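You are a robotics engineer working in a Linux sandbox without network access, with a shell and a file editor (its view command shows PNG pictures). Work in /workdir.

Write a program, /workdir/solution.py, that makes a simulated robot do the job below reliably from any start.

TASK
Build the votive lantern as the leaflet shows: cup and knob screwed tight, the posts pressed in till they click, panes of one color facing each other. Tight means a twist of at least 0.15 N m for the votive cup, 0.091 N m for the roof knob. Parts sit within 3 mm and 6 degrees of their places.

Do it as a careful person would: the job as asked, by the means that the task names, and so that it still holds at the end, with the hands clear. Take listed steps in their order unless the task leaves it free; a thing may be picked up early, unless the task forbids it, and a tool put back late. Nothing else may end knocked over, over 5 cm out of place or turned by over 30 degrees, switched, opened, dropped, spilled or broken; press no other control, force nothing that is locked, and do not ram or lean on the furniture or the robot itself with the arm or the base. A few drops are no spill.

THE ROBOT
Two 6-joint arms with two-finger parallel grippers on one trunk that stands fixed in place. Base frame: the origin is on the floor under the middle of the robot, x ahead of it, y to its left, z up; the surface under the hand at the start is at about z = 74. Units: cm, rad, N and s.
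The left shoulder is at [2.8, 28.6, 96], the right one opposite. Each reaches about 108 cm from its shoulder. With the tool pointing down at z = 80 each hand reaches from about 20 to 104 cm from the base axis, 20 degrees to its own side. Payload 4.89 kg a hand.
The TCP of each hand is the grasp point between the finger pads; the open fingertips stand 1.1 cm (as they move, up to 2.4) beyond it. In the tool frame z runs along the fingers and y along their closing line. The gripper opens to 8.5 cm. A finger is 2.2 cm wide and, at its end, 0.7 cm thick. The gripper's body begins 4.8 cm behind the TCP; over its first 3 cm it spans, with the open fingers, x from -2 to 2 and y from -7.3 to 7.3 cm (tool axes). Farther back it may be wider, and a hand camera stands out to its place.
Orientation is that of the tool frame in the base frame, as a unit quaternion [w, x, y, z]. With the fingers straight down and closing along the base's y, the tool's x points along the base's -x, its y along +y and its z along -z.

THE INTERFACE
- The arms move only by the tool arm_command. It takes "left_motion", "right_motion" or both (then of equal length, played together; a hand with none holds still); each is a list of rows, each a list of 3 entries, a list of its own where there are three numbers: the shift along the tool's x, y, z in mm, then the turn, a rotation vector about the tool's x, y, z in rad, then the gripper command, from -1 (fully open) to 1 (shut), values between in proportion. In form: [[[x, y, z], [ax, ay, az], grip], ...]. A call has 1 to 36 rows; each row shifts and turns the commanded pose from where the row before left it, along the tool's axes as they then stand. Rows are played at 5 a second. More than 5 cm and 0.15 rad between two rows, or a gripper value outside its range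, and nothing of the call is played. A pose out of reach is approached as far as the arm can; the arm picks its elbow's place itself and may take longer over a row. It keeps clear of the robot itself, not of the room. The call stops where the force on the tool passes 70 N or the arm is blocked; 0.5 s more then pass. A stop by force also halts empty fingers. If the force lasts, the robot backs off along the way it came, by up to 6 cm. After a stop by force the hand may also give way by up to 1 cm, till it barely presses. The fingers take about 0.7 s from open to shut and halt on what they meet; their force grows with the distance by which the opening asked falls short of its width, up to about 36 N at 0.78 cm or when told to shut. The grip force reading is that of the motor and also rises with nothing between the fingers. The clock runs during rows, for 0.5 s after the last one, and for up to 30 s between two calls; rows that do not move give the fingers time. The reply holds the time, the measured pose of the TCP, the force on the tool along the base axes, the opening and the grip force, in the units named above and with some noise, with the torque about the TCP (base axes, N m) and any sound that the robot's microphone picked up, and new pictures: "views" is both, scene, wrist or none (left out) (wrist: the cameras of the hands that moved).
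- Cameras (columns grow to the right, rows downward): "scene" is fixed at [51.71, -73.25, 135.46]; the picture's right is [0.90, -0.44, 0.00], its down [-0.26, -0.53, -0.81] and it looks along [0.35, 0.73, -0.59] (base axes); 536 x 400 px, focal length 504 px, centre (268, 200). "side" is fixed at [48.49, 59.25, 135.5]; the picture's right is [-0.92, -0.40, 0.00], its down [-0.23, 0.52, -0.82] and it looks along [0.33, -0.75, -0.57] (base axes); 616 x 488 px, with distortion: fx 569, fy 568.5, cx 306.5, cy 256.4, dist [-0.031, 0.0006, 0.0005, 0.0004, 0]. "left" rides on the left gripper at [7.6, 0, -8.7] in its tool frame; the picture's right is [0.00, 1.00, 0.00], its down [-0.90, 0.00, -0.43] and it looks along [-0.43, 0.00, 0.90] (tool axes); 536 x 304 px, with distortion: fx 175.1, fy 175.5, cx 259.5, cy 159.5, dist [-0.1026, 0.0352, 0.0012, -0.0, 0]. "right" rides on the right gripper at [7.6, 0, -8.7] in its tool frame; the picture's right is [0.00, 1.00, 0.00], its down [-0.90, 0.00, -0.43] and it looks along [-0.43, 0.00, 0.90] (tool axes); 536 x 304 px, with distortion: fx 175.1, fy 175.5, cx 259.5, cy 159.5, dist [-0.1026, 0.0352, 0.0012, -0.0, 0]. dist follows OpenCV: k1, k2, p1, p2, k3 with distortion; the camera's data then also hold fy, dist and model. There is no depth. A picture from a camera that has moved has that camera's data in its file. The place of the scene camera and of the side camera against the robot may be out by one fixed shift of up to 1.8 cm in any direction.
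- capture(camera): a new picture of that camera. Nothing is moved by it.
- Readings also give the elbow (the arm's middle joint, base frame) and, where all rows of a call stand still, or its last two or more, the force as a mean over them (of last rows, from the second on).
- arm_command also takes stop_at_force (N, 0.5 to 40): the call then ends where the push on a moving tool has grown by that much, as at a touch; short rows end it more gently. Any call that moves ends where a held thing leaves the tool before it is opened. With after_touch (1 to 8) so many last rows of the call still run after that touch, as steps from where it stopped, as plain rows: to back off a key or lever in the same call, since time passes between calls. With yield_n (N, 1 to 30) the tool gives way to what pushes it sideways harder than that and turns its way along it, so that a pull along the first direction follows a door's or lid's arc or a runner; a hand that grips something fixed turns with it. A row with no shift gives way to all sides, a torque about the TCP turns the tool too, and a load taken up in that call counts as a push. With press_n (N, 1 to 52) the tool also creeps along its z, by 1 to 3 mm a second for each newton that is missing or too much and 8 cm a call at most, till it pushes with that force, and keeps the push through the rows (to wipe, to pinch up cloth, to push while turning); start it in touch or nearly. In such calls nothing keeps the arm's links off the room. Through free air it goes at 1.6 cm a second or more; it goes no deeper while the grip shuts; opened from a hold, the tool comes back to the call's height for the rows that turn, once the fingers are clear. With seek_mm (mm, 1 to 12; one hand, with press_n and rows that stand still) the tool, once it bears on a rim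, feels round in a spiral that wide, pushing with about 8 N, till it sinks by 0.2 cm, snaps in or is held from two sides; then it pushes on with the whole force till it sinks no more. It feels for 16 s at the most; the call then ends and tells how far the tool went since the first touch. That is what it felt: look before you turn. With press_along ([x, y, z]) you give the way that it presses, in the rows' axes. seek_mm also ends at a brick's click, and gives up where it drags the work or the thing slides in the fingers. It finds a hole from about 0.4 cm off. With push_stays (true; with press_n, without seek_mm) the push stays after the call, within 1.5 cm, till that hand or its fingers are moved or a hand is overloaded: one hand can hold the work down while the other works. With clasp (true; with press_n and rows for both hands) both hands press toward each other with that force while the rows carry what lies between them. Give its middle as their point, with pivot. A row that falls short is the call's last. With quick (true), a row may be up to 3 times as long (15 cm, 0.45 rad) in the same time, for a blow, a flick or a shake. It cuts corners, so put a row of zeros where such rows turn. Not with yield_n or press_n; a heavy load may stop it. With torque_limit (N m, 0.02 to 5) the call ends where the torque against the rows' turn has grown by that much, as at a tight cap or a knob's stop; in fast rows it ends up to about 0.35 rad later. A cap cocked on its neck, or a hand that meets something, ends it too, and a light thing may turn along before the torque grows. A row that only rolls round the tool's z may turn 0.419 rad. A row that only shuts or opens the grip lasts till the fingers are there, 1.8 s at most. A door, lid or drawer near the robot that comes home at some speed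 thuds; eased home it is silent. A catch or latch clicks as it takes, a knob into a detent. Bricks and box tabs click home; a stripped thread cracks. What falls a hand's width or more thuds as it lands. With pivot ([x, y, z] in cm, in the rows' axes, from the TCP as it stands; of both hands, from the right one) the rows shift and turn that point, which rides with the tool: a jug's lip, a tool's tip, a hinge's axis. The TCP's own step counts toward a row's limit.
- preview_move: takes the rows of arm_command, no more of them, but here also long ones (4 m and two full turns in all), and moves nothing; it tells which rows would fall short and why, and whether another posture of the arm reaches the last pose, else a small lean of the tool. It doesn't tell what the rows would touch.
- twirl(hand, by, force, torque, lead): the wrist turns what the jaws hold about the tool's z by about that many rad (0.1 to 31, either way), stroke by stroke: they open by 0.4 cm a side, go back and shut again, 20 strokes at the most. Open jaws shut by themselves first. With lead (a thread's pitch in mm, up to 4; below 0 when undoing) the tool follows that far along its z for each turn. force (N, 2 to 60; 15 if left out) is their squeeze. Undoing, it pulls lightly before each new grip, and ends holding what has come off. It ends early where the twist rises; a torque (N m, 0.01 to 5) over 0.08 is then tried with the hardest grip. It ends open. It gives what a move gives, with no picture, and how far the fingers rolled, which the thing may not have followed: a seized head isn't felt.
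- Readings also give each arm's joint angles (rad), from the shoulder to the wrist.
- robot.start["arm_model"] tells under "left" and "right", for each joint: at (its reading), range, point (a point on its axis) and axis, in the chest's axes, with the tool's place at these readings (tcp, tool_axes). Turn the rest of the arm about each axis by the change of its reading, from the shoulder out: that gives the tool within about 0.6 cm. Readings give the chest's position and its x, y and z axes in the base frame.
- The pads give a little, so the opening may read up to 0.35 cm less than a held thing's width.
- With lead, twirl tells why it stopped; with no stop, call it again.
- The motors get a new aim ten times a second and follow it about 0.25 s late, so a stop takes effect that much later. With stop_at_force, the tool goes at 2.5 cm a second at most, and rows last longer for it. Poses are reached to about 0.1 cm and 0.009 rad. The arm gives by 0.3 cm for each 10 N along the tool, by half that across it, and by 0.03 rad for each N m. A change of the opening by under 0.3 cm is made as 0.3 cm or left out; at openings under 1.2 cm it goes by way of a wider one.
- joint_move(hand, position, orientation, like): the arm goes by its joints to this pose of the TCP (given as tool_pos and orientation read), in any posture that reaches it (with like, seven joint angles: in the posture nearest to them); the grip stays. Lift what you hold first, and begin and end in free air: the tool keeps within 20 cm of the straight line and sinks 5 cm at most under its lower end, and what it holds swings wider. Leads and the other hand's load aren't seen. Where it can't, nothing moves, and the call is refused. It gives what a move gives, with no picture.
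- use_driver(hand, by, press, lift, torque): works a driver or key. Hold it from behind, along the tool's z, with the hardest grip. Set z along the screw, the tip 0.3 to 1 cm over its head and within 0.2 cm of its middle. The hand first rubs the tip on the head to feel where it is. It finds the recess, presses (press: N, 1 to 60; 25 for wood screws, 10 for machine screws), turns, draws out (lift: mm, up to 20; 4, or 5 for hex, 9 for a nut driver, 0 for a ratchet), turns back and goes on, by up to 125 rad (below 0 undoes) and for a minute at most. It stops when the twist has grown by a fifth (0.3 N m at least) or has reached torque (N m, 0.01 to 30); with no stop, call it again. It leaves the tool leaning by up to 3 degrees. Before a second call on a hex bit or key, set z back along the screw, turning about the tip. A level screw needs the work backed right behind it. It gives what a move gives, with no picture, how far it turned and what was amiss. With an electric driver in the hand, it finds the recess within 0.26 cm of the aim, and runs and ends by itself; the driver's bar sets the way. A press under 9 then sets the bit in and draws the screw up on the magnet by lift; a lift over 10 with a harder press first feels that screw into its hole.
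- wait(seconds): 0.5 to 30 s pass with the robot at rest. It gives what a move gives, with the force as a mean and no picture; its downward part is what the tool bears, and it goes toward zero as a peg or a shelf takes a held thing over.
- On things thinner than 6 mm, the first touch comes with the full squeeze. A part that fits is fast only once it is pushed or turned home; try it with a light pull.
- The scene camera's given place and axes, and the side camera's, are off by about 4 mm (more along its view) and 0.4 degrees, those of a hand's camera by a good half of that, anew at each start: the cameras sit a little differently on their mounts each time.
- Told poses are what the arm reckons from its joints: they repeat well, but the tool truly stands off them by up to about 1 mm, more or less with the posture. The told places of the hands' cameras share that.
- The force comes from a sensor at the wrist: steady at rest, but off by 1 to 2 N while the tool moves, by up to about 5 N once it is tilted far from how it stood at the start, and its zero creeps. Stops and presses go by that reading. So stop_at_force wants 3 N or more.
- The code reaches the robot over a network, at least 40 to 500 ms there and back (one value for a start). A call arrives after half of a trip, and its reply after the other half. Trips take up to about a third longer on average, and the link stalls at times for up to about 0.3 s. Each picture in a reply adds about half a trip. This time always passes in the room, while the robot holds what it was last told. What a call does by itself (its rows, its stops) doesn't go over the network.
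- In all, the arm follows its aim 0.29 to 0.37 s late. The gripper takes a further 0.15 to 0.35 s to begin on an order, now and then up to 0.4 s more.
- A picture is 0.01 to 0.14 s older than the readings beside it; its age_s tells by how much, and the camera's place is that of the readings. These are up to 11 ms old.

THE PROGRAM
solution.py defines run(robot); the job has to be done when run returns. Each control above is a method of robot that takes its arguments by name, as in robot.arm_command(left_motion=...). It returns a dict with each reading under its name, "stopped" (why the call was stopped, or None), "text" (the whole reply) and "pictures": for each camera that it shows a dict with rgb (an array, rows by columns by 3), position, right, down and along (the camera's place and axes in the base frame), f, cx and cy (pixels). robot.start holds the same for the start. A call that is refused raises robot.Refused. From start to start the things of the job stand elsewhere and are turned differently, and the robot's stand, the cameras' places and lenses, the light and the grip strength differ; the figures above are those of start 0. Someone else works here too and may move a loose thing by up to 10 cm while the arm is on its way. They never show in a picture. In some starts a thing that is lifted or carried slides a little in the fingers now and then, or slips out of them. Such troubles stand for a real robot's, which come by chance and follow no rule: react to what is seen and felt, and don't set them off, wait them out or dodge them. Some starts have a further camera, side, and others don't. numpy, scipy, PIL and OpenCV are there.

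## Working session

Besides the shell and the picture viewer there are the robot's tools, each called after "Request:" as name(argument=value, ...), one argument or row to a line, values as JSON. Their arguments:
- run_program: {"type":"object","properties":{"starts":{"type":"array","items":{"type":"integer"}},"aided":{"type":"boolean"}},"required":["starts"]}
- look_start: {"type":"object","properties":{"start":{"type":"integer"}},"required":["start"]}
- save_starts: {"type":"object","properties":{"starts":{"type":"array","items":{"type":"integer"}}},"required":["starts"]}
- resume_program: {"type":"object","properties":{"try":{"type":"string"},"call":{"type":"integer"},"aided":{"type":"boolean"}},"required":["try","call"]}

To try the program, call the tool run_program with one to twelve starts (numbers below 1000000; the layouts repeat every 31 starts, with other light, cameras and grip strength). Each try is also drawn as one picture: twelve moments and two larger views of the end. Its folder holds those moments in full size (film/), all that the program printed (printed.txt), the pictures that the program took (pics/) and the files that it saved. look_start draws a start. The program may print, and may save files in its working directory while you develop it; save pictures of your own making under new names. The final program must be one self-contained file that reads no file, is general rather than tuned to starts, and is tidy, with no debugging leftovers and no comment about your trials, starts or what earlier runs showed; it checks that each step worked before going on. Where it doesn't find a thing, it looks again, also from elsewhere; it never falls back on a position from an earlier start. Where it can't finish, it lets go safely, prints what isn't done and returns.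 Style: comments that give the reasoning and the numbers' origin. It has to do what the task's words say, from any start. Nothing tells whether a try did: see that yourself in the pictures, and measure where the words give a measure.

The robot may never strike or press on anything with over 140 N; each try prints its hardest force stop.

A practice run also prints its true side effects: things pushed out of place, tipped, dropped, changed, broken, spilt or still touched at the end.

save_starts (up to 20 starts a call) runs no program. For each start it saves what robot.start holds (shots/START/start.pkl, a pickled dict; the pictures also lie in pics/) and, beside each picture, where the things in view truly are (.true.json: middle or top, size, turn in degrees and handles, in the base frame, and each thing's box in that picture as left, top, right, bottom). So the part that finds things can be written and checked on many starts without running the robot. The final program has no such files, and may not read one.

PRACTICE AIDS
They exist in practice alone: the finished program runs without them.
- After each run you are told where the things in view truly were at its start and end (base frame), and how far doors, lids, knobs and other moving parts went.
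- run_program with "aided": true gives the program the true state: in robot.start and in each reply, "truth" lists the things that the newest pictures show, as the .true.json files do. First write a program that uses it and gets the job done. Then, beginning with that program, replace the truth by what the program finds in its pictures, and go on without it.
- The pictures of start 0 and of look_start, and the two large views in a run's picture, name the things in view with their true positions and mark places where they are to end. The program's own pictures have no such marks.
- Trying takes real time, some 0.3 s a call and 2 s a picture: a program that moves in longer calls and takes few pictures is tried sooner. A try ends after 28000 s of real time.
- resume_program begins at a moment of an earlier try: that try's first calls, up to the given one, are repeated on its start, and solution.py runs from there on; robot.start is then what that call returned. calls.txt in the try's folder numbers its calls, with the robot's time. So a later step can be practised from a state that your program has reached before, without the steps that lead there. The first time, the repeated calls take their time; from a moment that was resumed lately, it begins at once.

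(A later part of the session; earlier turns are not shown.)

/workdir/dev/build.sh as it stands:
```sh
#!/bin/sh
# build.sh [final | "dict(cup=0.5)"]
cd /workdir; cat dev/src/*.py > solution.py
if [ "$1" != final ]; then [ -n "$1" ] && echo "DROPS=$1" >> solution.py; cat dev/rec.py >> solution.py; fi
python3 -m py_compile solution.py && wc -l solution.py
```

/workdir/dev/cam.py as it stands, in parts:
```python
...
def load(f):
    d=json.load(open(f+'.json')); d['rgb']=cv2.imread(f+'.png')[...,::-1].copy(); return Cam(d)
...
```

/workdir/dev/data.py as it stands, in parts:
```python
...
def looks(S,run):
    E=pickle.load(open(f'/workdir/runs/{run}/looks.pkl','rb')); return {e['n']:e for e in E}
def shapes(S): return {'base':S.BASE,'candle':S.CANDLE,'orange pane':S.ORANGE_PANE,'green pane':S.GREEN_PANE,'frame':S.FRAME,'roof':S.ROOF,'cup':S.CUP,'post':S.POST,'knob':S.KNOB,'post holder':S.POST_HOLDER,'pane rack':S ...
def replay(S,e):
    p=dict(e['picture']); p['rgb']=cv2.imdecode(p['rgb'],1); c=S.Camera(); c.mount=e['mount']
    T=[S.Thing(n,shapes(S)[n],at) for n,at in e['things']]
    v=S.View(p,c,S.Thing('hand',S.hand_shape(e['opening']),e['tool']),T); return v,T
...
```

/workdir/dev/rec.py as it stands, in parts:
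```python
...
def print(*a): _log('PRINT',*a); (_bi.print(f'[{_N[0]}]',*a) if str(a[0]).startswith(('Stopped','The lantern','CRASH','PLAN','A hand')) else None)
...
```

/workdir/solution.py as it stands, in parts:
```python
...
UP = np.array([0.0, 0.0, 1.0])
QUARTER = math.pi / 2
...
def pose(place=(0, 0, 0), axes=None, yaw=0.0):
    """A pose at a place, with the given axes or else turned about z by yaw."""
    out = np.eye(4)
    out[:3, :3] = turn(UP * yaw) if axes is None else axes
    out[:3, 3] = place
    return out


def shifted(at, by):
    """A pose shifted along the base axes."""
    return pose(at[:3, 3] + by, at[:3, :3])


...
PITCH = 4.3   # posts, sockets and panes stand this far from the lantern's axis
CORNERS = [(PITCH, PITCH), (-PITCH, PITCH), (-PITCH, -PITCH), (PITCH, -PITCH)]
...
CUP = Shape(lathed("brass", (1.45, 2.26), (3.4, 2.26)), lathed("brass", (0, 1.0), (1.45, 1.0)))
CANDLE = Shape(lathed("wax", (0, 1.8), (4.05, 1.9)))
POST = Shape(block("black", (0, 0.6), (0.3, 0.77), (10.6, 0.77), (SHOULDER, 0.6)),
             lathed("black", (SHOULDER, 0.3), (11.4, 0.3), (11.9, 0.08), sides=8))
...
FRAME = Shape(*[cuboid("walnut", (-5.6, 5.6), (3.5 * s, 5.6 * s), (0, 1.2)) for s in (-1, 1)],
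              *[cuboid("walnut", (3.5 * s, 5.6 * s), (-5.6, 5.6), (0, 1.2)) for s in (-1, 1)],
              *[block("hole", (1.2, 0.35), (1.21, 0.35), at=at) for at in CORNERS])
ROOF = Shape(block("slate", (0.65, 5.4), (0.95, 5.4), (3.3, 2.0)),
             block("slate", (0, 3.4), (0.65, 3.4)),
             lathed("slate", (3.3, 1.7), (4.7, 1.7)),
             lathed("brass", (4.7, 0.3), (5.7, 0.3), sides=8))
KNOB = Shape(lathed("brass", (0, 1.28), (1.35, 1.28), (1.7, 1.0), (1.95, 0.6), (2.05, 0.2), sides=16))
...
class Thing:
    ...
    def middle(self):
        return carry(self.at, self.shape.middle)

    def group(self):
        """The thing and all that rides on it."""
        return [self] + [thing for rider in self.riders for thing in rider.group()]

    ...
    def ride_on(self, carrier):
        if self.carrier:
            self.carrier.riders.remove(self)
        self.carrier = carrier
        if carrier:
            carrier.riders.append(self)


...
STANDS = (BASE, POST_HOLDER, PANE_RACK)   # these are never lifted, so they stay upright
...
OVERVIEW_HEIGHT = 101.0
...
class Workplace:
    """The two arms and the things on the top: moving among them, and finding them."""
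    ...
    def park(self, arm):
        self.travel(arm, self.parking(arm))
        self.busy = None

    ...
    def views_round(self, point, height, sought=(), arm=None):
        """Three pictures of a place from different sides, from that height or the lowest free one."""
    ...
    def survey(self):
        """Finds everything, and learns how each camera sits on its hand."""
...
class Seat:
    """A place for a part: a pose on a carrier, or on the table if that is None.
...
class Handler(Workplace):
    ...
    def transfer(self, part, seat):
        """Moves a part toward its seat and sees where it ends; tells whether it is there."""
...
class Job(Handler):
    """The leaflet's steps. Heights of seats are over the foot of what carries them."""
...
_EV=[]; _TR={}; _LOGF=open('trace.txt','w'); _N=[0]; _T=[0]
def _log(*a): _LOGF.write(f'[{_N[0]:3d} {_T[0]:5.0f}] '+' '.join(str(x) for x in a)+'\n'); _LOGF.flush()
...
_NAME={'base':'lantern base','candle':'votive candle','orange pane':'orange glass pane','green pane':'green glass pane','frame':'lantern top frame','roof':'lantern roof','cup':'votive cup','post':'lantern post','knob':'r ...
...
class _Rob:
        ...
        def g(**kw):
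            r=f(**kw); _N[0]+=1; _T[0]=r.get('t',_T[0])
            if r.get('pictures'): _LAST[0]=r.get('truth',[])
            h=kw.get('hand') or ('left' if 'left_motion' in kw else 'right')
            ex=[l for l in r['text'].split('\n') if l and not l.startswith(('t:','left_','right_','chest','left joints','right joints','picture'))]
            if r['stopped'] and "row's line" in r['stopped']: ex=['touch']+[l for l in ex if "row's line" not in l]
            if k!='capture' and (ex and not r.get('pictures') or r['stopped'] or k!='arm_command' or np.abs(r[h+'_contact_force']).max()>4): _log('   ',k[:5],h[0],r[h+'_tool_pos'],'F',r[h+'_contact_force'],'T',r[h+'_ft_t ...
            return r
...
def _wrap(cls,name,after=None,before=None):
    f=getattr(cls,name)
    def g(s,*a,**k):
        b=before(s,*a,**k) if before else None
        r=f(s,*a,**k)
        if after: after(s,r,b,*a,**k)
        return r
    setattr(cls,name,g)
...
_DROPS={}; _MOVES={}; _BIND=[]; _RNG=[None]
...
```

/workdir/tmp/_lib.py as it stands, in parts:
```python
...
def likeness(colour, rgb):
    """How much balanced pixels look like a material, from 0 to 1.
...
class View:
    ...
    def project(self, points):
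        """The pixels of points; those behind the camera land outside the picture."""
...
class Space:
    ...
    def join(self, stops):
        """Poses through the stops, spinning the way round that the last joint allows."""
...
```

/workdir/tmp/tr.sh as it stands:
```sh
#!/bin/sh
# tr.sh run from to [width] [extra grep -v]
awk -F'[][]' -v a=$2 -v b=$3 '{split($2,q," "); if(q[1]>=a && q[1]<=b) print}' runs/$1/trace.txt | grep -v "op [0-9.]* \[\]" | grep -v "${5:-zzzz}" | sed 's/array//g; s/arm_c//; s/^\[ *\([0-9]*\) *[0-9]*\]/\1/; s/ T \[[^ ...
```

View /workdir/tmp/a.png

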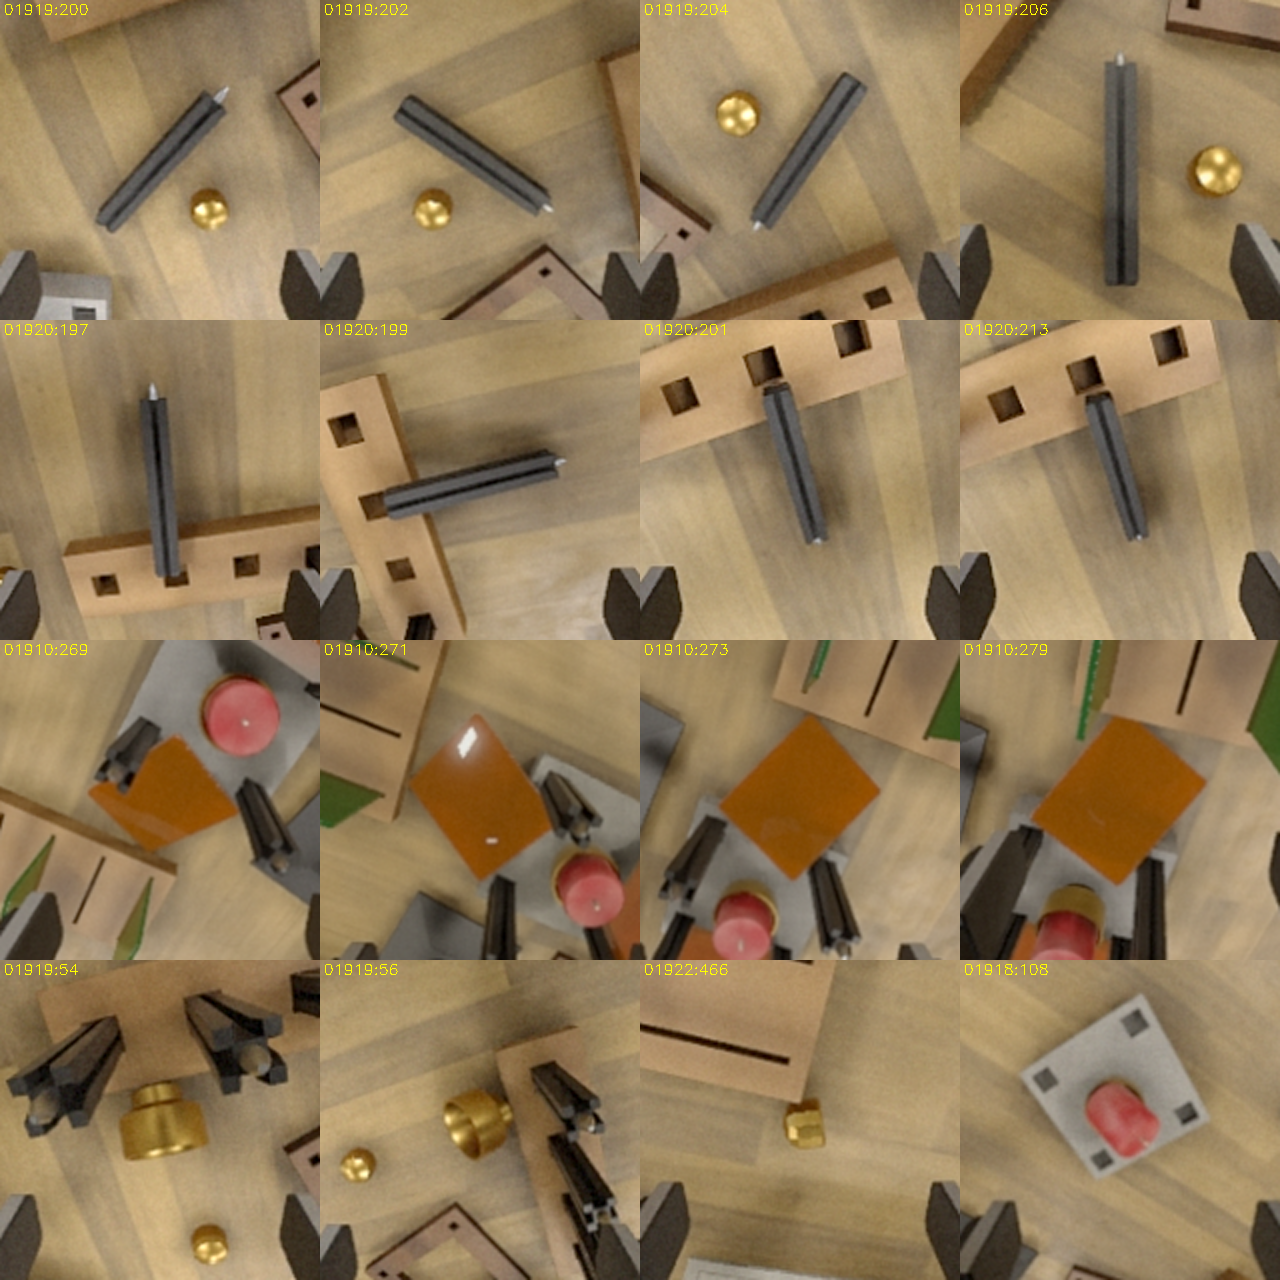

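```bash
cd /workdir; cat > dev/exp/drops.py <<'E'

class _Done(Exception): pass
def _fa(s,thing,likely=()):
    if thing.name in _DROPS or thing.shape in STANDS or not _LOST[0]: return _fa0(s,thing,likely)
    sought,reach,before=thing.group(),thing.shape.radius,thing.middle()
    n0=len(_EV); seen=[]
    s.views_round(before,OVERVIEW_HEIGHT,sought)
    others=[t.middle() for t in s.known if t is not thing and t.name==thing.name]
    c=[x for e in _EV[n0:] for x in e['truth'] if x['name']==_NAME[thing.name] and all(np.linalg.norm(o-x['centre'])>1 for o in others)]
    x=c[-1] if c else None
    if x:
        p=np.array(x['centre']); b=thing.at; thing.at=shifted(thing.at,p-thing.middle())
        s.views_round(p,p[2]+6+reach,sought); thing.at=b
    _CASES.append(dict(name=thing.name,ns=[e['n'] for e in _EV[n0:]],before=thing.at,likely=list(likely),truth=x)); _pk.dump(_CASES,open('cases.pkl','wb'))
    _log('CASE',thing.name,x)
    s.known.remove(thing); thing.ride_on(None); raise _Done()
_fa0=Workplace.find_again; Workplace.find_again=_fa; _CASES=[]; _LOST=[False]
_wrap(Handler,'let_go',None,lambda *a:_LOST.__setitem__(0,True))
def _run(robot):
    j=Job(robot); j.survey(); g=_RNG[0]
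    x,y=CORNERS[g.integers(4)]
    pn=lambda k:Seat(j.panes[k].shape,j.base,pose(yaw=k*QUARTER)@pose([0,PITCH,3.0]),entry=9.7)
    todo=[(j.cup,Seat(CUP,j.base,pose(UP*3.0))),(j.candle,Seat(CANDLE,j.base,pose(UP*4.6),entry=1.8)),(j.posts[g.integers(4)],Seat(POST,j.base,pose([x,y,1.8]),entry=1.2)),
      (j.frame,Seat(FRAME,j.base,pose(UP*12.7))),(j.roof,Seat(ROOF,j.base,pose(UP*13.2))),(j.knob,Seat(KNOB,j.base,pose(UP*18)))]
    k=int(g.integers(2))*2; todo+=[(j.panes[k],pn(k)),(j.panes[3-k],pn(3-k))]
    for i in g.permutation(len(todo)):
        part,seat=todo[i]; _LOST[0]=False
        _DROPS[part.name]=[g.uniform(3,9) if g.random()<.5 else g.uniform(9,20),-1]
        try: j.transfer(part,seat)
        except _Done: pass
        except Trouble as t: _log('FAIL',t)
    j.park(j.busy)
E
sh dev/build.sh "{'seed':1}"; cat dev/exp/drops.py >> solution.py; python3 -m py_compile solution.py
```

```text
1833 solution.py
```

Request:
run_program(
  starts=[25,27,28,29,30,31,34,37],
  aided=true,
)

```text
start 25: the program ran to its end; ended at 746 s after 310 calls; force stops 0; side effects: none; picture: runs/020_start25/film.png
truly, at the start (base frame, cm): lantern base middle [74.4, -15.0, 76.0], turned -153.0 degrees; votive candle middle [67.3, 11.5, 76.1], turned -153.0 degrees; orange glass pane middle [63.7, -29.9, 79.3], turned -120.0 degrees; green glass pane middle [67.6, -32.1, 79.3], turned -120.0 degrees; orange glass pane middle [71.4, -34.2, 79.3], turned -120.0 degrees; green glass pane middle [75.2, -36.4, 79.3], turned -120.0 degrees; lantern top frame middle [91.8, -7.6, 74.6], turned -72.0 degrees; lantern roof middle [92.1, -21.9, 76.8], turned -92.0 degrees; votive cup middle [87.2, 22.2, 75.7], turned -39.0 degrees; lantern post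 middle [74.3, 12.6, 80.5], turned -2.0 degrees; lantern post middle [79.3, 12.3, 80.5], turned -2.0 degrees; lantern post middle [84.3, 12.1, 80.5], turned -2.0 degrees; lantern post middle [89.3, 11.9, 80.5], turned -2.0 degrees; roof knob middle [69.2, -0.1, 75.0], turned -29.0 degrees; glass pane holder middle [69.5, -33.1, 75.1], turned -120.0 degrees; lantern post holder middle [81.8, 12.2, 75.2], turned -2.0 degrees
truly, at the end (base frame, cm): lantern base middle [74.4, -15.0, 76.0], turned -153.0 degrees; votive candle middle [67.2, 11.5, 76.1], turned -154.0 degrees; orange glass pane middle [64.4, -30.2, 79.3], turned -120.0 degrees; green glass pane middle [70.8, -32.6, 80.3], turned -120.0 degrees; orange glass pane middle [72.2, -34.7, 79.4], turned -120.0 degrees; green glass pane middle [75.9, -36.7, 79.3], turned -120.0 degrees; lantern top frame middle [84.3, -9.8, 76.3], turned -46.0 degrees; lantern roof middle [90.8, -19.6, 76.9], turned -72.0 degrees; votive cup middle [87.3, 22.4, 75.7], turned -37.0 degrees; lantern post middle [74.3, 12.5, 80.5], turned -3.0 degrees; lantern post middle [79.3, 12.3, 80.5], turned -2.0 degrees; lantern post middle [84.3, 12.1, 80.5], turned -2.0 degrees; lantern post middle [89.3, 11.9, 80.5], turned -2.0 degrees; roof knob middle [63.7, -2.5, 75.3], turned -42.0 degrees; glass pane holder middle [70.2, -33.5, 75.1], turned -120.0 degrees
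[0] PLAN {} {} []

start 27: the program ran to its end; ended at 544 s after 250 calls; force stops 0; side effects: none; picture: runs/020_start27/film.png
truly, at the start (base frame, cm): lantern base middle [76.4, 1.6, 76.0], turned -172.0 degrees; votive candle middle [63.6, -8.9, 76.1], turned 17.0 degrees; orange glass pane middle [80.8, -23.7, 79.3], turned -70.0 degrees; green glass pane middle [85.0, -22.1, 79.3], turned -70.0 degrees; orange glass pane middle [89.1, -20.6, 79.3], turned -70.0 degrees; green glass pane middle [93.2, -19.1, 79.3], turned -70.0 degrees; lantern top frame middle [90.8, 18.4, 74.6], turned -90.0 degrees; lantern roof middle [92.3, -5.4, 76.8], turned 78.0 degrees; votive cup middle [98.2, 28.6, 75.7], turned 102.0 degrees; lantern post middle [65.4, 26.3, 80.5], turned -4.0 degrees; lantern post middle [70.4, 26.0, 80.5], turned -4.0 degrees; lantern post middle [75.3, 25.7, 80.5], turned -4.0 degrees; lantern post middle [80.3, 25.4, 80.5], turned -4.0 degrees; roof knob middle [62.1, 9.5, 75.0], turned -128.0 degrees; lantern post holder middle [72.9, 25.8, 75.2], turned -4.0 degrees
truly, at the end (base frame, cm): lantern base middle [76.4, 1.6, 76.0], turned -172.0 degrees; votive candle middle [72.1, -1.6, 78.9], turned -58.0 degrees; orange glass pane middle [76.2, -25.4, 75.5], turned -70.0 degrees; green glass pane middle [85.0, -22.1, 79.3], turned -70.0 degrees; orange glass pane middle [89.0, -20.7, 79.4], turned -70.0 degrees; green glass pane middle [91.2, -20.1, 80.2], turned -70.0 degrees; lantern top frame middle [80.6, 15.7, 75.5], turned -93.0 degrees; lantern roof middle [88.6, 0.5, 77.7], turned 84.0 degrees; votive cup middle [90.7, 21.0, 76.1], turned 102.0 degrees; lantern post middle [65.4, 26.3, 80.5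], turned -4.0 degrees; lantern post middle [70.4, 26.0, 80.5], turned -4.0 degrees; lantern post middle [70.2, 13.5, 74.8], turned -82.0 degrees; lantern post middle [80.3, 25.4, 80.5], turned -4.0 degrees; roof knob middle [65.2, 10.0, 75.0], turned -138.0 degrees
[0] PLAN {} {} []

start 28: the program ran to its end; ended at 628 s after 253 calls; force stops 0; side effects: ln knob on the floor; picture: runs/020_start28/film.png
truly, at the start (base frame, cm): lantern base middle [79.2, -6.4, 76.0], turned -87.0 degrees; votive candle middle [76.1, -36.0, 76.1], turned 65.0 degrees; orange glass pane middle [65.1, -22.2, 79.3], turned -83.0 degrees; green glass pane middle [69.5, -21.7, 79.3], turned -83.0 degrees; orange glass pane middle [73.9, -21.1, 79.3], turned -83.0 degrees; green glass pane middle [78.2, -20.5, 79.3], turned -83.0 degrees; lantern top frame middle [94.0, 10.8, 74.6], turned -103.0 degrees; lantern roof middle [92.5, -9.8, 76.8], turned -92.0 degrees; votive cup middle [66.3, -5.0, 75.7], turned -113.0 degrees; lantern post middle [65.9, 11.6, 80.5], turned -4.0 degrees; lantern post middle [70.9, 11.3, 80.5], turned -4.0 degrees; lantern post middle [75.8, 10.9, 80.5], turned -4.0 degrees; lantern post middle [80.8, 10.6, 80.5], turned -4.0 degrees; roof knob middle [61.5, -11.9, 75.0], turned -102.0 degrees; glass pane holder middle [71.7, -21.4, 75.1], turned -83.0 degrees; lantern post holder middle [73.3, 11.1, 75.2], turned -4.0 degrees
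truly, at the end (base frame, cm): lantern base middle [79.2, -6.4, 76.0], turned -87.0 degrees; votive candle middle [76.4, -33.0, 76.1], turned 63.0 degrees; orange glass pane middle [67.6, -20.8, 80.5], turned -83.0 degrees; green glass pane middle [69.6, -21.7, 79.4], turned -83.0 degrees; orange glass pane middle [73.9, -21.1, 79.3], turned -83.0 degrees; green glass pane middle [86.9, -8.6, 78.5], turned -83.0 degrees; lantern top frame middle [92.9, 8.1, 74.6], turned -101.0 degrees; lantern roof middle [91.8, -9.8, 76.9], turned -81.0 degrees; votive cup middle [68.0, -5.1, 75.7], turned -114.0 degrees; lantern post middle [69.5, 6.0, 80.0], turned -1.0 degrees; lantern post middle [70.9, 11.3, 80.5], turned -4.0 degrees; lantern post middle [75.8, 10.9, 80.5], turned -4.0 degrees; lantern post middle [80.8, 10.6, 80.5], turned -4.0 degrees; roof knob middle [2.9, -136.3, 1.3], turned 91.0 degrees
[0] PLAN {} {} []

start 29: the program ran to its end; ended at 683 s after 286 calls; force stops 0; side effects: none; picture: runs/020_start29/film.png
truly, at the start (base frame, cm): lantern base middle [62.9, -1.1, 76.0], turned 116.0 degrees; votive candle middle [64.9, -14.5, 76.1], turned -89.0 degrees; orange glass pane middle [74.6, -27.1, 79.3], turned -83.0 degrees; green glass pane middle [79.0, -26.6, 79.3], turned -83.0 degrees; orange glass pane middle [83.3, -26.1, 79.3], turned -83.0 degrees; green glass pane middle [87.7, -25.6, 79.3], turned -83.0 degrees; lantern top frame middle [92.7, 5.9, 74.6], turned -84.0 degrees; lantern roof middle [90.3, -8.9, 76.8], turned -79.0 degrees; votive cup middle [81.2, 6.2, 75.7], turned 3.0 degrees; lantern post middle [71.0, 22.3, 80.5], turned -18.0 degrees; lantern post middle [75.8, 20.8, 80.5], turned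 -18.0 degrees; lantern post middle [80.5, 19.2, 80.5], turned -18.0 degrees; lantern post middle [85.3, 17.7, 80.5], turned -18.0 degrees; roof knob middle [79.2, -2.8, 75.0], turned -153.0 degrees; glass pane holder middle [81.2, -26.3, 75.1], turned -83.0 degrees; lantern post holder middle [78.1, 20.0, 75.2], turned -18.0 degrees
truly, at the end (base frame, cm): lantern base middle [62.9, -1.1, 76.0], turned 116.0 degrees; votive candle middle [63.2, -4.2, 79.1], turned -89.0 degrees; orange glass pane middle [76.5, -25.5, 80.3], turned -83.0 degrees; green glass pane middle [79.2, -26.6, 79.4], turned -83.0 degrees; orange glass pane middle [83.4, -26.1, 79.3], turned -83.0 degrees; green glass pane middle [87.8, -25.5, 79.3], turned -83.0 degrees; lantern top frame middle [82.1, 7.0, 74.6], turned -86.0 degrees; lantern roof middle [75.1, -2.8, 77.9], turned -76.0 degrees; votive cup middle [81.4, 7.0, 75.7], turned 4.0 degrees; lantern post middle [71.0, 22.3, 80.5], turned -18.0 degrees; lantern post middle [75.8, 20.8, 80.5], turned -18.0 degrees; lantern post middle [80.5, 19.2, 80.5], turned -21.0 degrees; lantern post middle [85.3, 17.7, 80.5], turned -18.0 degrees; roof knob middle [79.2, -2.8, 75.0], turned -153.0 degrees
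[0] PLAN {} {} []

start 30: the program ran to its end; ended at 569 s after 258 calls; force stops 0; side effects: none; picture: runs/020_start30/film.png
truly, at the start (base frame, cm): lantern base middle [62.6, 3.1, 76.0], turned 114.0 degrees; votive candle middle [81.2, 1.7, 76.1], turned -149.0 degrees; orange glass pane middle [77.7, -20.0, 79.3], turned -79.0 degrees; green glass pane middle [82.0, -19.1, 79.3], turned -79.0 degrees; orange glass pane middle [86.3, -18.3, 79.3], turned -79.0 degrees; green glass pane middle [90.6, -17.4, 79.3], turned -79.0 degrees; lantern top frame middle [90.9, 19.4, 74.6], turned -94.0 degrees; lantern roof middle [92.0, 0.2, 76.8], turned -172.0 degrees; votive cup middle [68.4, -18.5, 75.7], turned 114.0 degrees; lantern post middle [63.3, 33.6, 80.5], turned -14.0 degrees; lantern post middle [68.2, 32.4, 80.5], turned -14.0 degrees; lantern post middle [73.0, 31.1, 80.5], turned -14.0 degrees; lantern post middle [77.9, 29.9, 80.5], turned -14.0 degrees; roof knob middle [66.6, 22.4, 75.0], turned 103.0 degrees; lantern post holder middle [70.6, 31.8, 75.2], turned -14.0 degrees
truly, at the end (base frame, cm): lantern base middle [62.6, 3.1, 76.0], turned 114.0 degrees; votive candle middle [65.7, 3.4, 79.1], turned -153.0 degrees; orange glass pane middle [77.7, -19.8, 79.3], turned -79.0 degrees; green glass pane middle [82.0, -19.1, 79.3], turned -79.0 degrees; orange glass pane middle [86.2, -18.3, 79.4], turned -79.0 degrees; green glass pane middle [88.4, -17.9, 80.2], turned -79.0 degrees; lantern top frame middle [79.3, 13.1, 74.6], turned -71.0 degrees; lantern roof middle [87.4, 0.2, 76.9], turned -158.0 degrees; votive cup middle [65.3, -17.2, 76.3], turned 67.0 degrees; lantern post middle [63.3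, 33.6, 80.5], turned -14.0 degrees; lantern post middle [68.2, 32.4, 80.5], turned -14.0 degrees; lantern post middle [73.0, 31.1, 80.5], turned -14.0 degrees; lantern post middle [77.9, 29.9, 80.5], turned -14.0 degrees; roof knob middle [70.2, 18.3, 75.0], turned 92.0 degrees; lantern post holder middle [70.6, 31.8, 75.2], turned -14.0 degrees
[0] PLAN {} {} []

start 31: the program ran to its end; ended at 512 s after 247 calls; force stops 0; side effects: none; picture: runs/020_start31/film.png
truly, at the start (base frame, cm): lantern base middle [79.6, -5.2, 76.0], turned 177.0 degrees; votive candle middle [78.7, -18.8, 76.1], turned -48.0 degrees; orange glass pane middle [74.1, -37.8, 79.3], turned -63.0 degrees; green glass pane middle [78.0, -35.8, 79.3], turned -63.0 degrees; orange glass pane middle [81.9, -33.8, 79.3], turned -63.0 degrees; green glass pane middle [85.9, -31.8, 79.3], turned -63.0 degrees; lantern top frame middle [97.2, -2.6, 74.6], turned -85.0 degrees; lantern roof middle [94.9, -16.3, 76.8], turned -83.0 degrees; votive cup middle [83.2, 25.4, 75.7], turned 41.0 degrees; lantern post middle [72.8, 9.3, 80.5], turned 6.0 degrees; lantern post middle [77.8, 9.9, 80.5], turned 6.0 degrees; lantern post middle [82.7, 10.4, 80.5], turned 6.0 degrees; lantern post middle [87.7, 11.0, 80.5], turned 6.0 degrees; roof knob middle [91.3, 23.0, 75.0], turned -152.0 degrees; lantern post holder middle [80.3, 10.2, 75.2], turned 6.0 degrees; glass pane holder middle [80.0, -34.8, 75.1], turned -63.0 degrees
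truly, at the end (base frame, cm): lantern base middle [79.6, -5.2, 76.0], turned 177.0 degrees; votive candle middle [78.8, -17.2, 76.1], turned -46.0 degrees; orange glass pane middle [75.9, -33.2, 80.8], turned -63.0 degrees; green glass pane middle [78.2, -35.7, 79.4], turned -63.0 degrees; orange glass pane middle [81.8, -33.9, 79.4], turned -63.0 degrees; green glass pane middle [83.9, -32.8, 80.2], turned -63.0 degrees; lantern top frame middle [94.4, -2.7, 74.6], turned -93.0 degrees; lantern roof middle [92.3, -13.9, 77.1], turned -122.0 degrees; votive cup middle [83.2, 25.1, 75.7], turned 39.0 degrees; lantern post middle [72.8, 9.3, 80.5], turned 6.0 degrees; lantern post middle [77.8, 9.9, 80.5], turned 6.0 degrees; lantern post middle [82.7, 10.4, 80.5], turned 6.0 degrees; lantern post middle [83.2, -6.6, 77.8], turned -16.0 degrees; roof knob middle [91.0, 23.5, 75.0], turned -156.0 degrees
[0] PLAN {} {} []

start 34: the program ran to its end; ended at 694 s after 297 calls; force stops 0; side effects: none; picture: runs/020_start34/film.png
truly, at the start (base frame, cm): lantern base middle [61.3, -9.5, 76.0], turned -13.0 degrees; votive candle middle [87.7, -30.3, 76.1], turned 19.0 degrees; orange glass pane middle [64.6, -30.3, 79.3], turned -72.0 degrees; green glass pane middle [68.7, -28.9, 79.3], turned -72.0 degrees; orange glass pane middle [72.9, -27.6, 79.3], turned -72.0 degrees; green glass pane middle [77.1, -26.3, 79.3], turned -72.0 degrees; lantern top frame middle [90.0, 5.3, 74.6], turned -83.0 degrees; lantern roof middle [93.6, -10.0, 76.8], turned -75.0 degrees; votive cup middle [61.4, 7.7, 75.7], turned 132.0 degrees; lantern post middle [77.8, 22.2, 80.5], turned -22.0 degrees; lantern post middle [82.4, 20.4, 80.5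], turned -22.0 degrees; lantern post middle [87.1, 18.5, 80.5], turned -22.0 degrees; lantern post middle [91.7, 16.7, 80.5], turned -22.0 degrees; roof knob middle [72.2, -16.0, 75.0], turned 165.0 degrees; glass pane holder middle [70.8, -28.3, 75.1], turned -72.0 degrees; lantern post holder middle [84.7, 19.5, 75.2], turned -22.0 degrees
truly, at the end (base frame, cm): lantern base middle [61.3, -9.5, 76.0], turned -13.0 degrees; votive candle middle [85.5, -29.6, 76.1], turned 16.0 degrees; orange glass pane middle [57.5, -27.3, 75.4], turned -80.0 degrees; green glass pane middle [68.6, -29.0, 79.3], turned -72.0 degrees; orange glass pane middle [72.8, -27.6, 79.3], turned -72.0 degrees; green glass pane middle [71.5, -13.5, 75.6], turned 0.0 degrees; lantern top frame middle [89.6, 5.3, 74.6], turned -83.0 degrees; lantern roof middle [94.7, -9.7, 76.9], turned -63.0 degrees; votive cup middle [61.5, 1.3, 75.7], turned 131.0 degrees; lantern post middle [69.7, 22.5, 74.8], turned 32.0 degrees; lantern post middle [82.4, 20.4, 80.5], turned -22.0 degrees; lantern post middle [87.1, 18.5, 80.5], turned -22.0 degrees; lantern post middle [91.7, 16.7, 80.5], turned -22.0 degrees; roof knob middle [72.2, -16.0, 75.0], turned 165.0 degrees
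[0] PLAN {} {} []

start 37: the program ran to its end; ended at 553 s after 262 calls; force stops 0; side effects: none; picture: runs/020_start37/film.png
truly, at the start (base frame, cm): lantern base middle [61.6, -7.6, 76.0], turned -176.0 degrees; votive candle middle [74.3, -14.0, 76.1], turned -78.0 degrees; orange glass pane middle [63.3, -39.2, 79.3], turned -81.0 degrees; green glass pane middle [67.6, -38.4, 79.3], turned -81.0 degrees; orange glass pane middle [72.0, -37.7, 79.3], turned -81.0 degrees; green glass pane middle [76.3, -37.0, 79.3], turned -81.0 degrees; lantern top frame middle [90.3, -5.8, 74.6], turned -96.0 degrees; lantern roof middle [87.9, -21.5, 76.8], turned -125.0 degrees; votive cup middle [65.8, 11.1, 75.7], turned 164.0 degrees; lantern post middle [74.6, 8.3, 80.5], turned -9.0 degrees; lantern post middle [79.6, 7.6, 80.5], turned -9.0 degrees; lantern post middle [84.5, 6.8, 80.5], turned -9.0 degrees; lantern post middle [89.5, 6.1, 80.5], turned -9.0 degrees; roof knob middle [99.6, 8.4, 75.0], turned 118.0 degrees; glass pane holder middle [69.8, -38.1, 75.1], turned -81.0 degrees; lantern post holder middle [82.1, 7.2, 75.2], turned -9.0 degrees
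truly, at the end (base frame, cm): lantern base middle [61.6, -7.6, 76.0], turned -176.0 degrees; votive candle middle [69.8, -12.5, 76.1], turned -54.0 degrees; orange glass pane middle [63.5, -36.5, 80.9], turned -75.0 degrees; green glass pane middle [67.9, -38.4, 79.3], turned -81.0 degrees; orange glass pane middle [72.2, -37.7, 79.3], turned -81.0 degrees; green glass pane middle [73.2, -27.6, 78.7], turned -83.0 degrees; lantern top frame middle [74.0, -1.5, 74.6], turned -86.0 degrees; lantern roof middle [79.6, -14.7, 76.9], turned -125.0 degrees; votive cup middle [65.5, 9.6, 75.7], turned 164.0 degrees; lantern post middle [74.6, 8.3, 80.5], turned -9.0 degrees; lantern post middle [79.6, 7.5, 80.5], turned -8.0 degrees; lantern post middle [84.5, 6.8, 80.5], turned -9.0 degrees; lantern post middle [89.5, 6.1, 80.5], turned -9.0 degrees; roof knob middle [104.0, 13.6, 75.3], turned 139.0 degrees; glass pane holder middle [70.0, -38.0, 75.1], turned -81.0 degrees
[0] PLAN {} {} []
```

```bash
cd /workdir; python3 - <<'E'
import pickle,glob,numpy as np
for f in sorted(glob.glob('runs/020_*/cases.pkl')):
    print(f[14:-10],'; '.join(f"{c['name']} {c['truth'] and (c['truth']['centre'][2],c['truth']['tilt'])}" for c in pickle.load(open(f,'rb'))))
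E
grep -h "FAIL\|CRASH" runs/020_*/trace.txt | cut -c1-150; grep -h "INJECTED" runs/020_start2[58]/trace.txt | cut -c1-80
```

```text
25 cup (75.7, 0); knob (75.3, 90); frame (76.5, 18); green pane (80.3, 30); post (80.5, 0); roof (76.9, 0); candle (76.1, 0)
27 roof (77.7, 17); post (80.0, 0); frame (75.5, 9); cup (76.1, 54); green pane (80.2, 29); candle (78.9, 91); knob (75.0, 0); orange pane (75.5, 106)
28 cup (75.7, 0); orange pane (80.5, 26); knob (1.3, 90); post (80.0, 0); candle (76.1, 0); frame (74.6, 0); roof (76.9, 0); green pane (78.5, 73)
29 frame (74.6, 0); roof (77.9, 20); candle (79.1, 0); green pane (79.3, 0); post (80.5, 0); orange pane (80.3, 32); cup (75.7, 0)
30 green pane (80.2, 29); post (80.5, 0); knob (75.0, 0); candle (79.1, 0); cup (76.3, 87); frame (74.6, 0); roof (76.9, 0)
31 post (83.0, 0); knob (75.0, 0); frame (74.6, 0); green pane (80.2, 29); cup (75.7, 0); orange pane (80.8, 14); roof (77.1, 3); candle (76.1, 0)
34 roof (76.9, 0); candle (76.1, 0); cup (75.7, 0); post (74.8, 90); green pane (75.6, 108); orange pane (75.4, 105)
37 knob (75.3, 90); orange pane (80.9, 0); roof (77.1, 4); candle (76.1, 0); post (80.5, 0); green pane (78.7, 0); cup (75.7, 0); frame (74.6, 0)
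[283   683] FAIL the orange pane was not found
[206   498] FAIL the knob was not found
[269   634] FAIL the knob was not found
[ 42   103] PRINT INJECTED DROP cup [87.07 22.22 81.5 ]
[ 69   162] PRINT INJECTED DROP knob [70.81 -4.55 83.62]
[ 97   227] PRINT INJECTED DROP frame [ 86.43 -13.93  83.64]
[123   281] PRINT INJECTED DROP green pane [ 67.55 -32.28  85.36]
[150   346] PRINT INJECTED DROP post [79.   12.37 87.49]
[178   412] PRINT INJECTED DROP roof [ 89.99 -19.59  83.44]
[293   705] PRINT INJECTED DROP candle [67.2  11.49 79.48]
[ 42   110] PRINT INJECTED DROP cup [66.26 -4.93 83.17]
[ 70   179] PRINT INJECTED DROP orange pane [ 65.06 -22.4   95.47]
[ 97   239] PRINT INJECTED DROP knob [71.09 -8.95 87.76]
[126   318] PRINT INJECTED DROP post [68.39  7.56 90.97]
[153   380] PRINT INJECTED DROP candle [ 76.39 -33.55  87.92]
[181   448] PRINT INJECTED DROP frame [93.52  9.09 79.47]
[209   520] PRINT INJECTED DROP roof [91.12 -8.15 84.35]
[236   585] PRINT INJECTED DROP green pane [ 81.5  -11.65  91.76]
```

```bash
cd /workdir; for r in 020_start29:206 020_start34:269 020_start25:283; do n=${r#*:}; f=${r%:*}; a=$(grep "PRINT Looking" runs/$f/trace.txt | sed 's/^\[ *\([0-9]*\).*/\1/' | awk -v n=$n '$1<n{l=$1} END{print l}'); echo $f $a; tmp/tr.sh $f $((a-3)) $((a+20)) 170 "zzz" | head -9; done
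```

```text
020_start29 141
139 CASE green pane {'name': 'green glass pane', 'centre': [87.7, -25.5, 79.3], 'size': [7.7, 0.3, 9.5], 'yaw': -83.0, 'tilt': 0, 'foot_top_z': [74.6, 84.1]}
139 GRASP knob right [79.06 -2.84 75.03] w 2.55 lean 0.00 spare 9.7 roll -0.2
141 refit knob q 0.00/42 moved [0. 0.] err [-0.14 -0.04 0.03]
141 PRINT Looking for the knob.
147 tumbled [(0.07, ([92.34, 0.57, 84.68]), ([-0.95, -0.19, 0.26])), (0.07, ([73.92, -16.09, 87.83]), ([0.81, -0.57, 0.1 ]))]
020_start34 193
191 CASE green pane {'name': 'green glass pane', 'centre': [71.5, -13.5, 75.6], 'size': [7.7, 0.3, 9.5], 'yaw': 0.0, 'tilt': 108, 'foot_top_z': [74.0, 77.2]}
191 GRASP knob right [71.98 -16.31 75.03] w 2.55 lean 0.00 spare 22.0 roll -0.3
193 refit knob q 0.00/42 moved [0. 0.] err [-0.22 -0.31 0.03]
193 PRINT Looking for the knob.
199 tumbled [(0.59, ([62.96, -2.56, 82.53]), ([-0.22, 0.93, 0.29])), (0.33, ([62.63, -2.3 , 79.07]), ([0.26, 0.54, 0.8 ]))]
205 tumbled [(0.85, ([61.31, 0.91, 79.42]), ([-0.16, 0.99, -0.05]))]
205 fallen knob False [71.98 -16.31 75.03] axis [0. -0. 1.] err [-0.22 -0.31 0.03]
211 tumbled [(0.86, ([61.18, 1.77, 77.39]), ([-0.11, -0.79, -0.6 ]))]
211 fallen knob False [71.98 -16.31 75.03] axis [0. -0. 1.] err [-0.22 -0.31 0.03]
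020_start25 203
201 PRINT Trouble: the fingers closed to 1.5 cm on the orange pane.
203 PRINT Looking for the orange pane.
206 TRUTH new place orange glass pane [64.4, -30.2, 79.3] -120.0 0
206 TRUTH new place green glass pane [70.8, -32.6, 80.3] -120.0 29
206 TRUTH new place orange glass pane [72.2, -34.7, 79.4] -120.0 2
206 TRUTH new place green glass pane [75.9, -36.7, 79.3] -120.0 0
206 TRUTH new place glass pane holder [70.2, -33.5, 75.1] -120.0 0
210 tumbled [(0.16, ([83.53, -18.07, 78.84]), ([0.33, 0.32, -0.89])), (0.09, ([70.91, -38.14, 80.27]), ([0.13, -0.03, -0.99]))]
216 tumbled [(0.17, ([86.45, -10.42, 79.24]), ([-0.09, 0.67, -0.74]))]
```

```bash
cd /workdir; cat > tmp/cases.py <<'E'
import sys,os; sys.path.insert(0,'dev'); from data import *
def cases(S):
    out=[]
    for f in sorted(glob.glob('runs/02[0-9]_*/cases.pkl')):
        run=f.split('/')[1]; E=looks(S,run)
        for c in pickle.load(open(f,'rb')):
            if c['truth'] and c['truth']['centre'][2]>70:
                x=c['truth']; ts=[t for t in E[c['ns'][-1]]['truth'] if t['name']==x['name'] and np.linalg.norm(np.array(t['centre'])-x['centre'])<1]
                out.append(dict(run=run,name=c['name'],far=[E[n] for n in c['ns'][:3]],near=[E[n] for n in c['ns'][3:]],truth=ts[0] if ts else x,likely=c['likely'],before=c['before']))
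    N={'candle':'votive candle','orange pane':'orange glass pane','green pane':'green glass pane','cup':'votive cup','post':'lantern post','knob':'roof knob'}
    for run,name,far,near,p in [('019_start19','post',188,200,(75.8,12.3,74.8)),('019_start20','post',191,197,(81.1,26.1,76.1)),('019_start10','orange pane',263,269,(80.5,-11.8,76.2)),('019_start19','cup',48,54,(76.9,18.4,76.2)),('019_start22','knob',458,464,(92.6,-22,75.3)),('019_start18','candle',94,106,(64.9,-1,81.6)),('019_start19','cup',76,82,(62,3,78.7)),('019_start24','orange pane',273,279,(72.1,-29.2,80.2)),('019_start24','green pane',418,424,(65.5,-5,84.7)),('019_start24','green pane',496,502,(56.3,30.3,74.1)),('018_start10','cup',36,42,(69.9,-2.5,75.7)),('018_start2','green pane',265,271,(97.3,-24.6,79.3)),('019_start24','post',153,159,None)]:
        E=looks(S,run); get=lambda n:[E[k] for k in sorted(E) if k>=n][:3]
        ts=[t for t in get(near)[-1]['truth'] if t['name']==N[name]]
        x=min(ts,key=lambda t:np.linalg.norm(np.array(t['centre'])-p)) if p else max(ts,key=lambda t:t['tilt'])
        b=[at for n,at in get(far)[0]['things'] if n==name]
        out.append(dict(run=run,name=name,far=get(far),near=get(near),truth=x,likely=[],before=S.pose(np.array(x['centre'])+[3,2,0])))
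    return out
E
cat > tmp/col.py <<'E'
import sys; sys.path.insert(0,'tmp'); from cases import *
S=lib(); np.set_printoptions(precision=2,suppress=True,linewidth=200)
for c in sorted(cases(S),key=lambda c:c['name']):
    if c['truth']['tilt']<20 or c['name'] not in('post','orange pane','green pane'): continue
    o=[]
    for e in c['near']:
        v,T=replay(S,e); p=v.project(np.array([c['truth']['centre']]))[0].round().astype(int); r=4 if c['name']=='post' else 8
        w=v.rgb[p[1]-r:p[1]+r+1,p[0]-r:p[0]+r+1].reshape(-1,3); L=np.log(np.median(w,0)+8); col=shapes(S)[c['name']].colour
        o.append(f"{np.array([L[0]-np.log(158),L[0]-L[1],L[1]-L[2]])} {S.likeness(col,w).mean():.1f}")
    print(c['name'],c['run'][2:3],c['run'][9:],c['truth']['tilt'],' | '.join(o))
E
export OMP_NUM_THREADS=1; python3 tmp/col.py
```

```text
green pane 0 25 30 [-1.22 -0.52  0.85] 1.0 | [-1.27 -0.53  0.89] 1.0 | [-0.87 -0.09  0.88] 1.0
green pane 0 27 29 [-1.09 -0.41  0.82] 1.0 | [-0.39  0.16  0.81] 0.5 | [-1.   -0.26  0.84] 1.0
green pane 0 28 73 [-1.38 -0.79  0.72] 1.0 | [-1.86 -1.14  0.86] 1.0 | [-0.97 -0.47  0.41] 0.7
green pane 0 30 29 [-1.02 -0.26  0.88] 1.0 | [-0.46  0.18  0.81] 0.6 | [-1.15 -0.39  0.86] 1.0
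green pane 0 31 29 [-1.24 -0.53  0.88] 1.0 | [-0.45  0.1   0.73] 0.7 | [-0.75 -0.11  0.79] 1.0
green pane 0 34 108 [-1.66 -1.04  0.78] 1.0 | [-1.73 -1.07  0.83] 1.0 | [-1.72 -1.1   0.83] 1.0
green pane 9 24 52 [-1.69 -1.02  0.8 ] 1.0 | [-0.92 -0.38  0.54] 1.0 | [-1.36 -0.76  0.69] 1.0
green pane 9 24 90 [-1.28 -0.75  0.74] 1.0 | [-1.24 -0.74  0.74] 1.0 | [-1.3  -0.76  0.74] 1.0
orange pane 0 27 106 [-0.21  0.68  1.97] 0.0 | [-0.24  0.67  1.86] 0.0 | [-0.23  0.65  1.99] 0.0
orange pane 0 28 26 [-0.23  0.68  1.4 ] 0.9 | [-0.32  0.63  1.44] 0.6 | [-0.25  0.62  1.17] 1.0
orange pane 0 29 32 [-0.25  0.66  1.36] 0.9 | [-0.25  0.78  1.71] 0.9 | [-0.24  0.62  1.23] 0.8
orange pane 0 34 105 [-0.15  0.58  1.16] 0.7 | [-0.2   0.63  1.89] 0.0 | [-0.13  0.61  1.63] 0.0
orange pane 9 10 71 [-0.23  0.66  1.97] 0.0 | [-0.3   0.65  1.65] 0.1 | [-0.27  0.65  1.96] 0.0
orange pane 9 24 29 [-0.26  0.67  1.39] 1.0 | [-0.21  0.5   0.93] 0.6 | [-0.26  0.69  1.49] 0.8
post 0 34 90 [-0.82  0.04  0.07] 0.6 | [-0.86  0.06  0.04] 0.6 | [-0.83  0.04  0.03] 0.5
post 9 19 90 [-0.8   0.04  0.03] 0.5 | [-0.79  0.04  0.09] 0.6 | [-0.82  0.04  0.02] 0.5
post 9 20 105 [-0.85  0.06  0.02] 0.7 | [-0.85  0.05  0.  ] 0.6 | [-0.81  0.03 -0.  ] 0.6
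```

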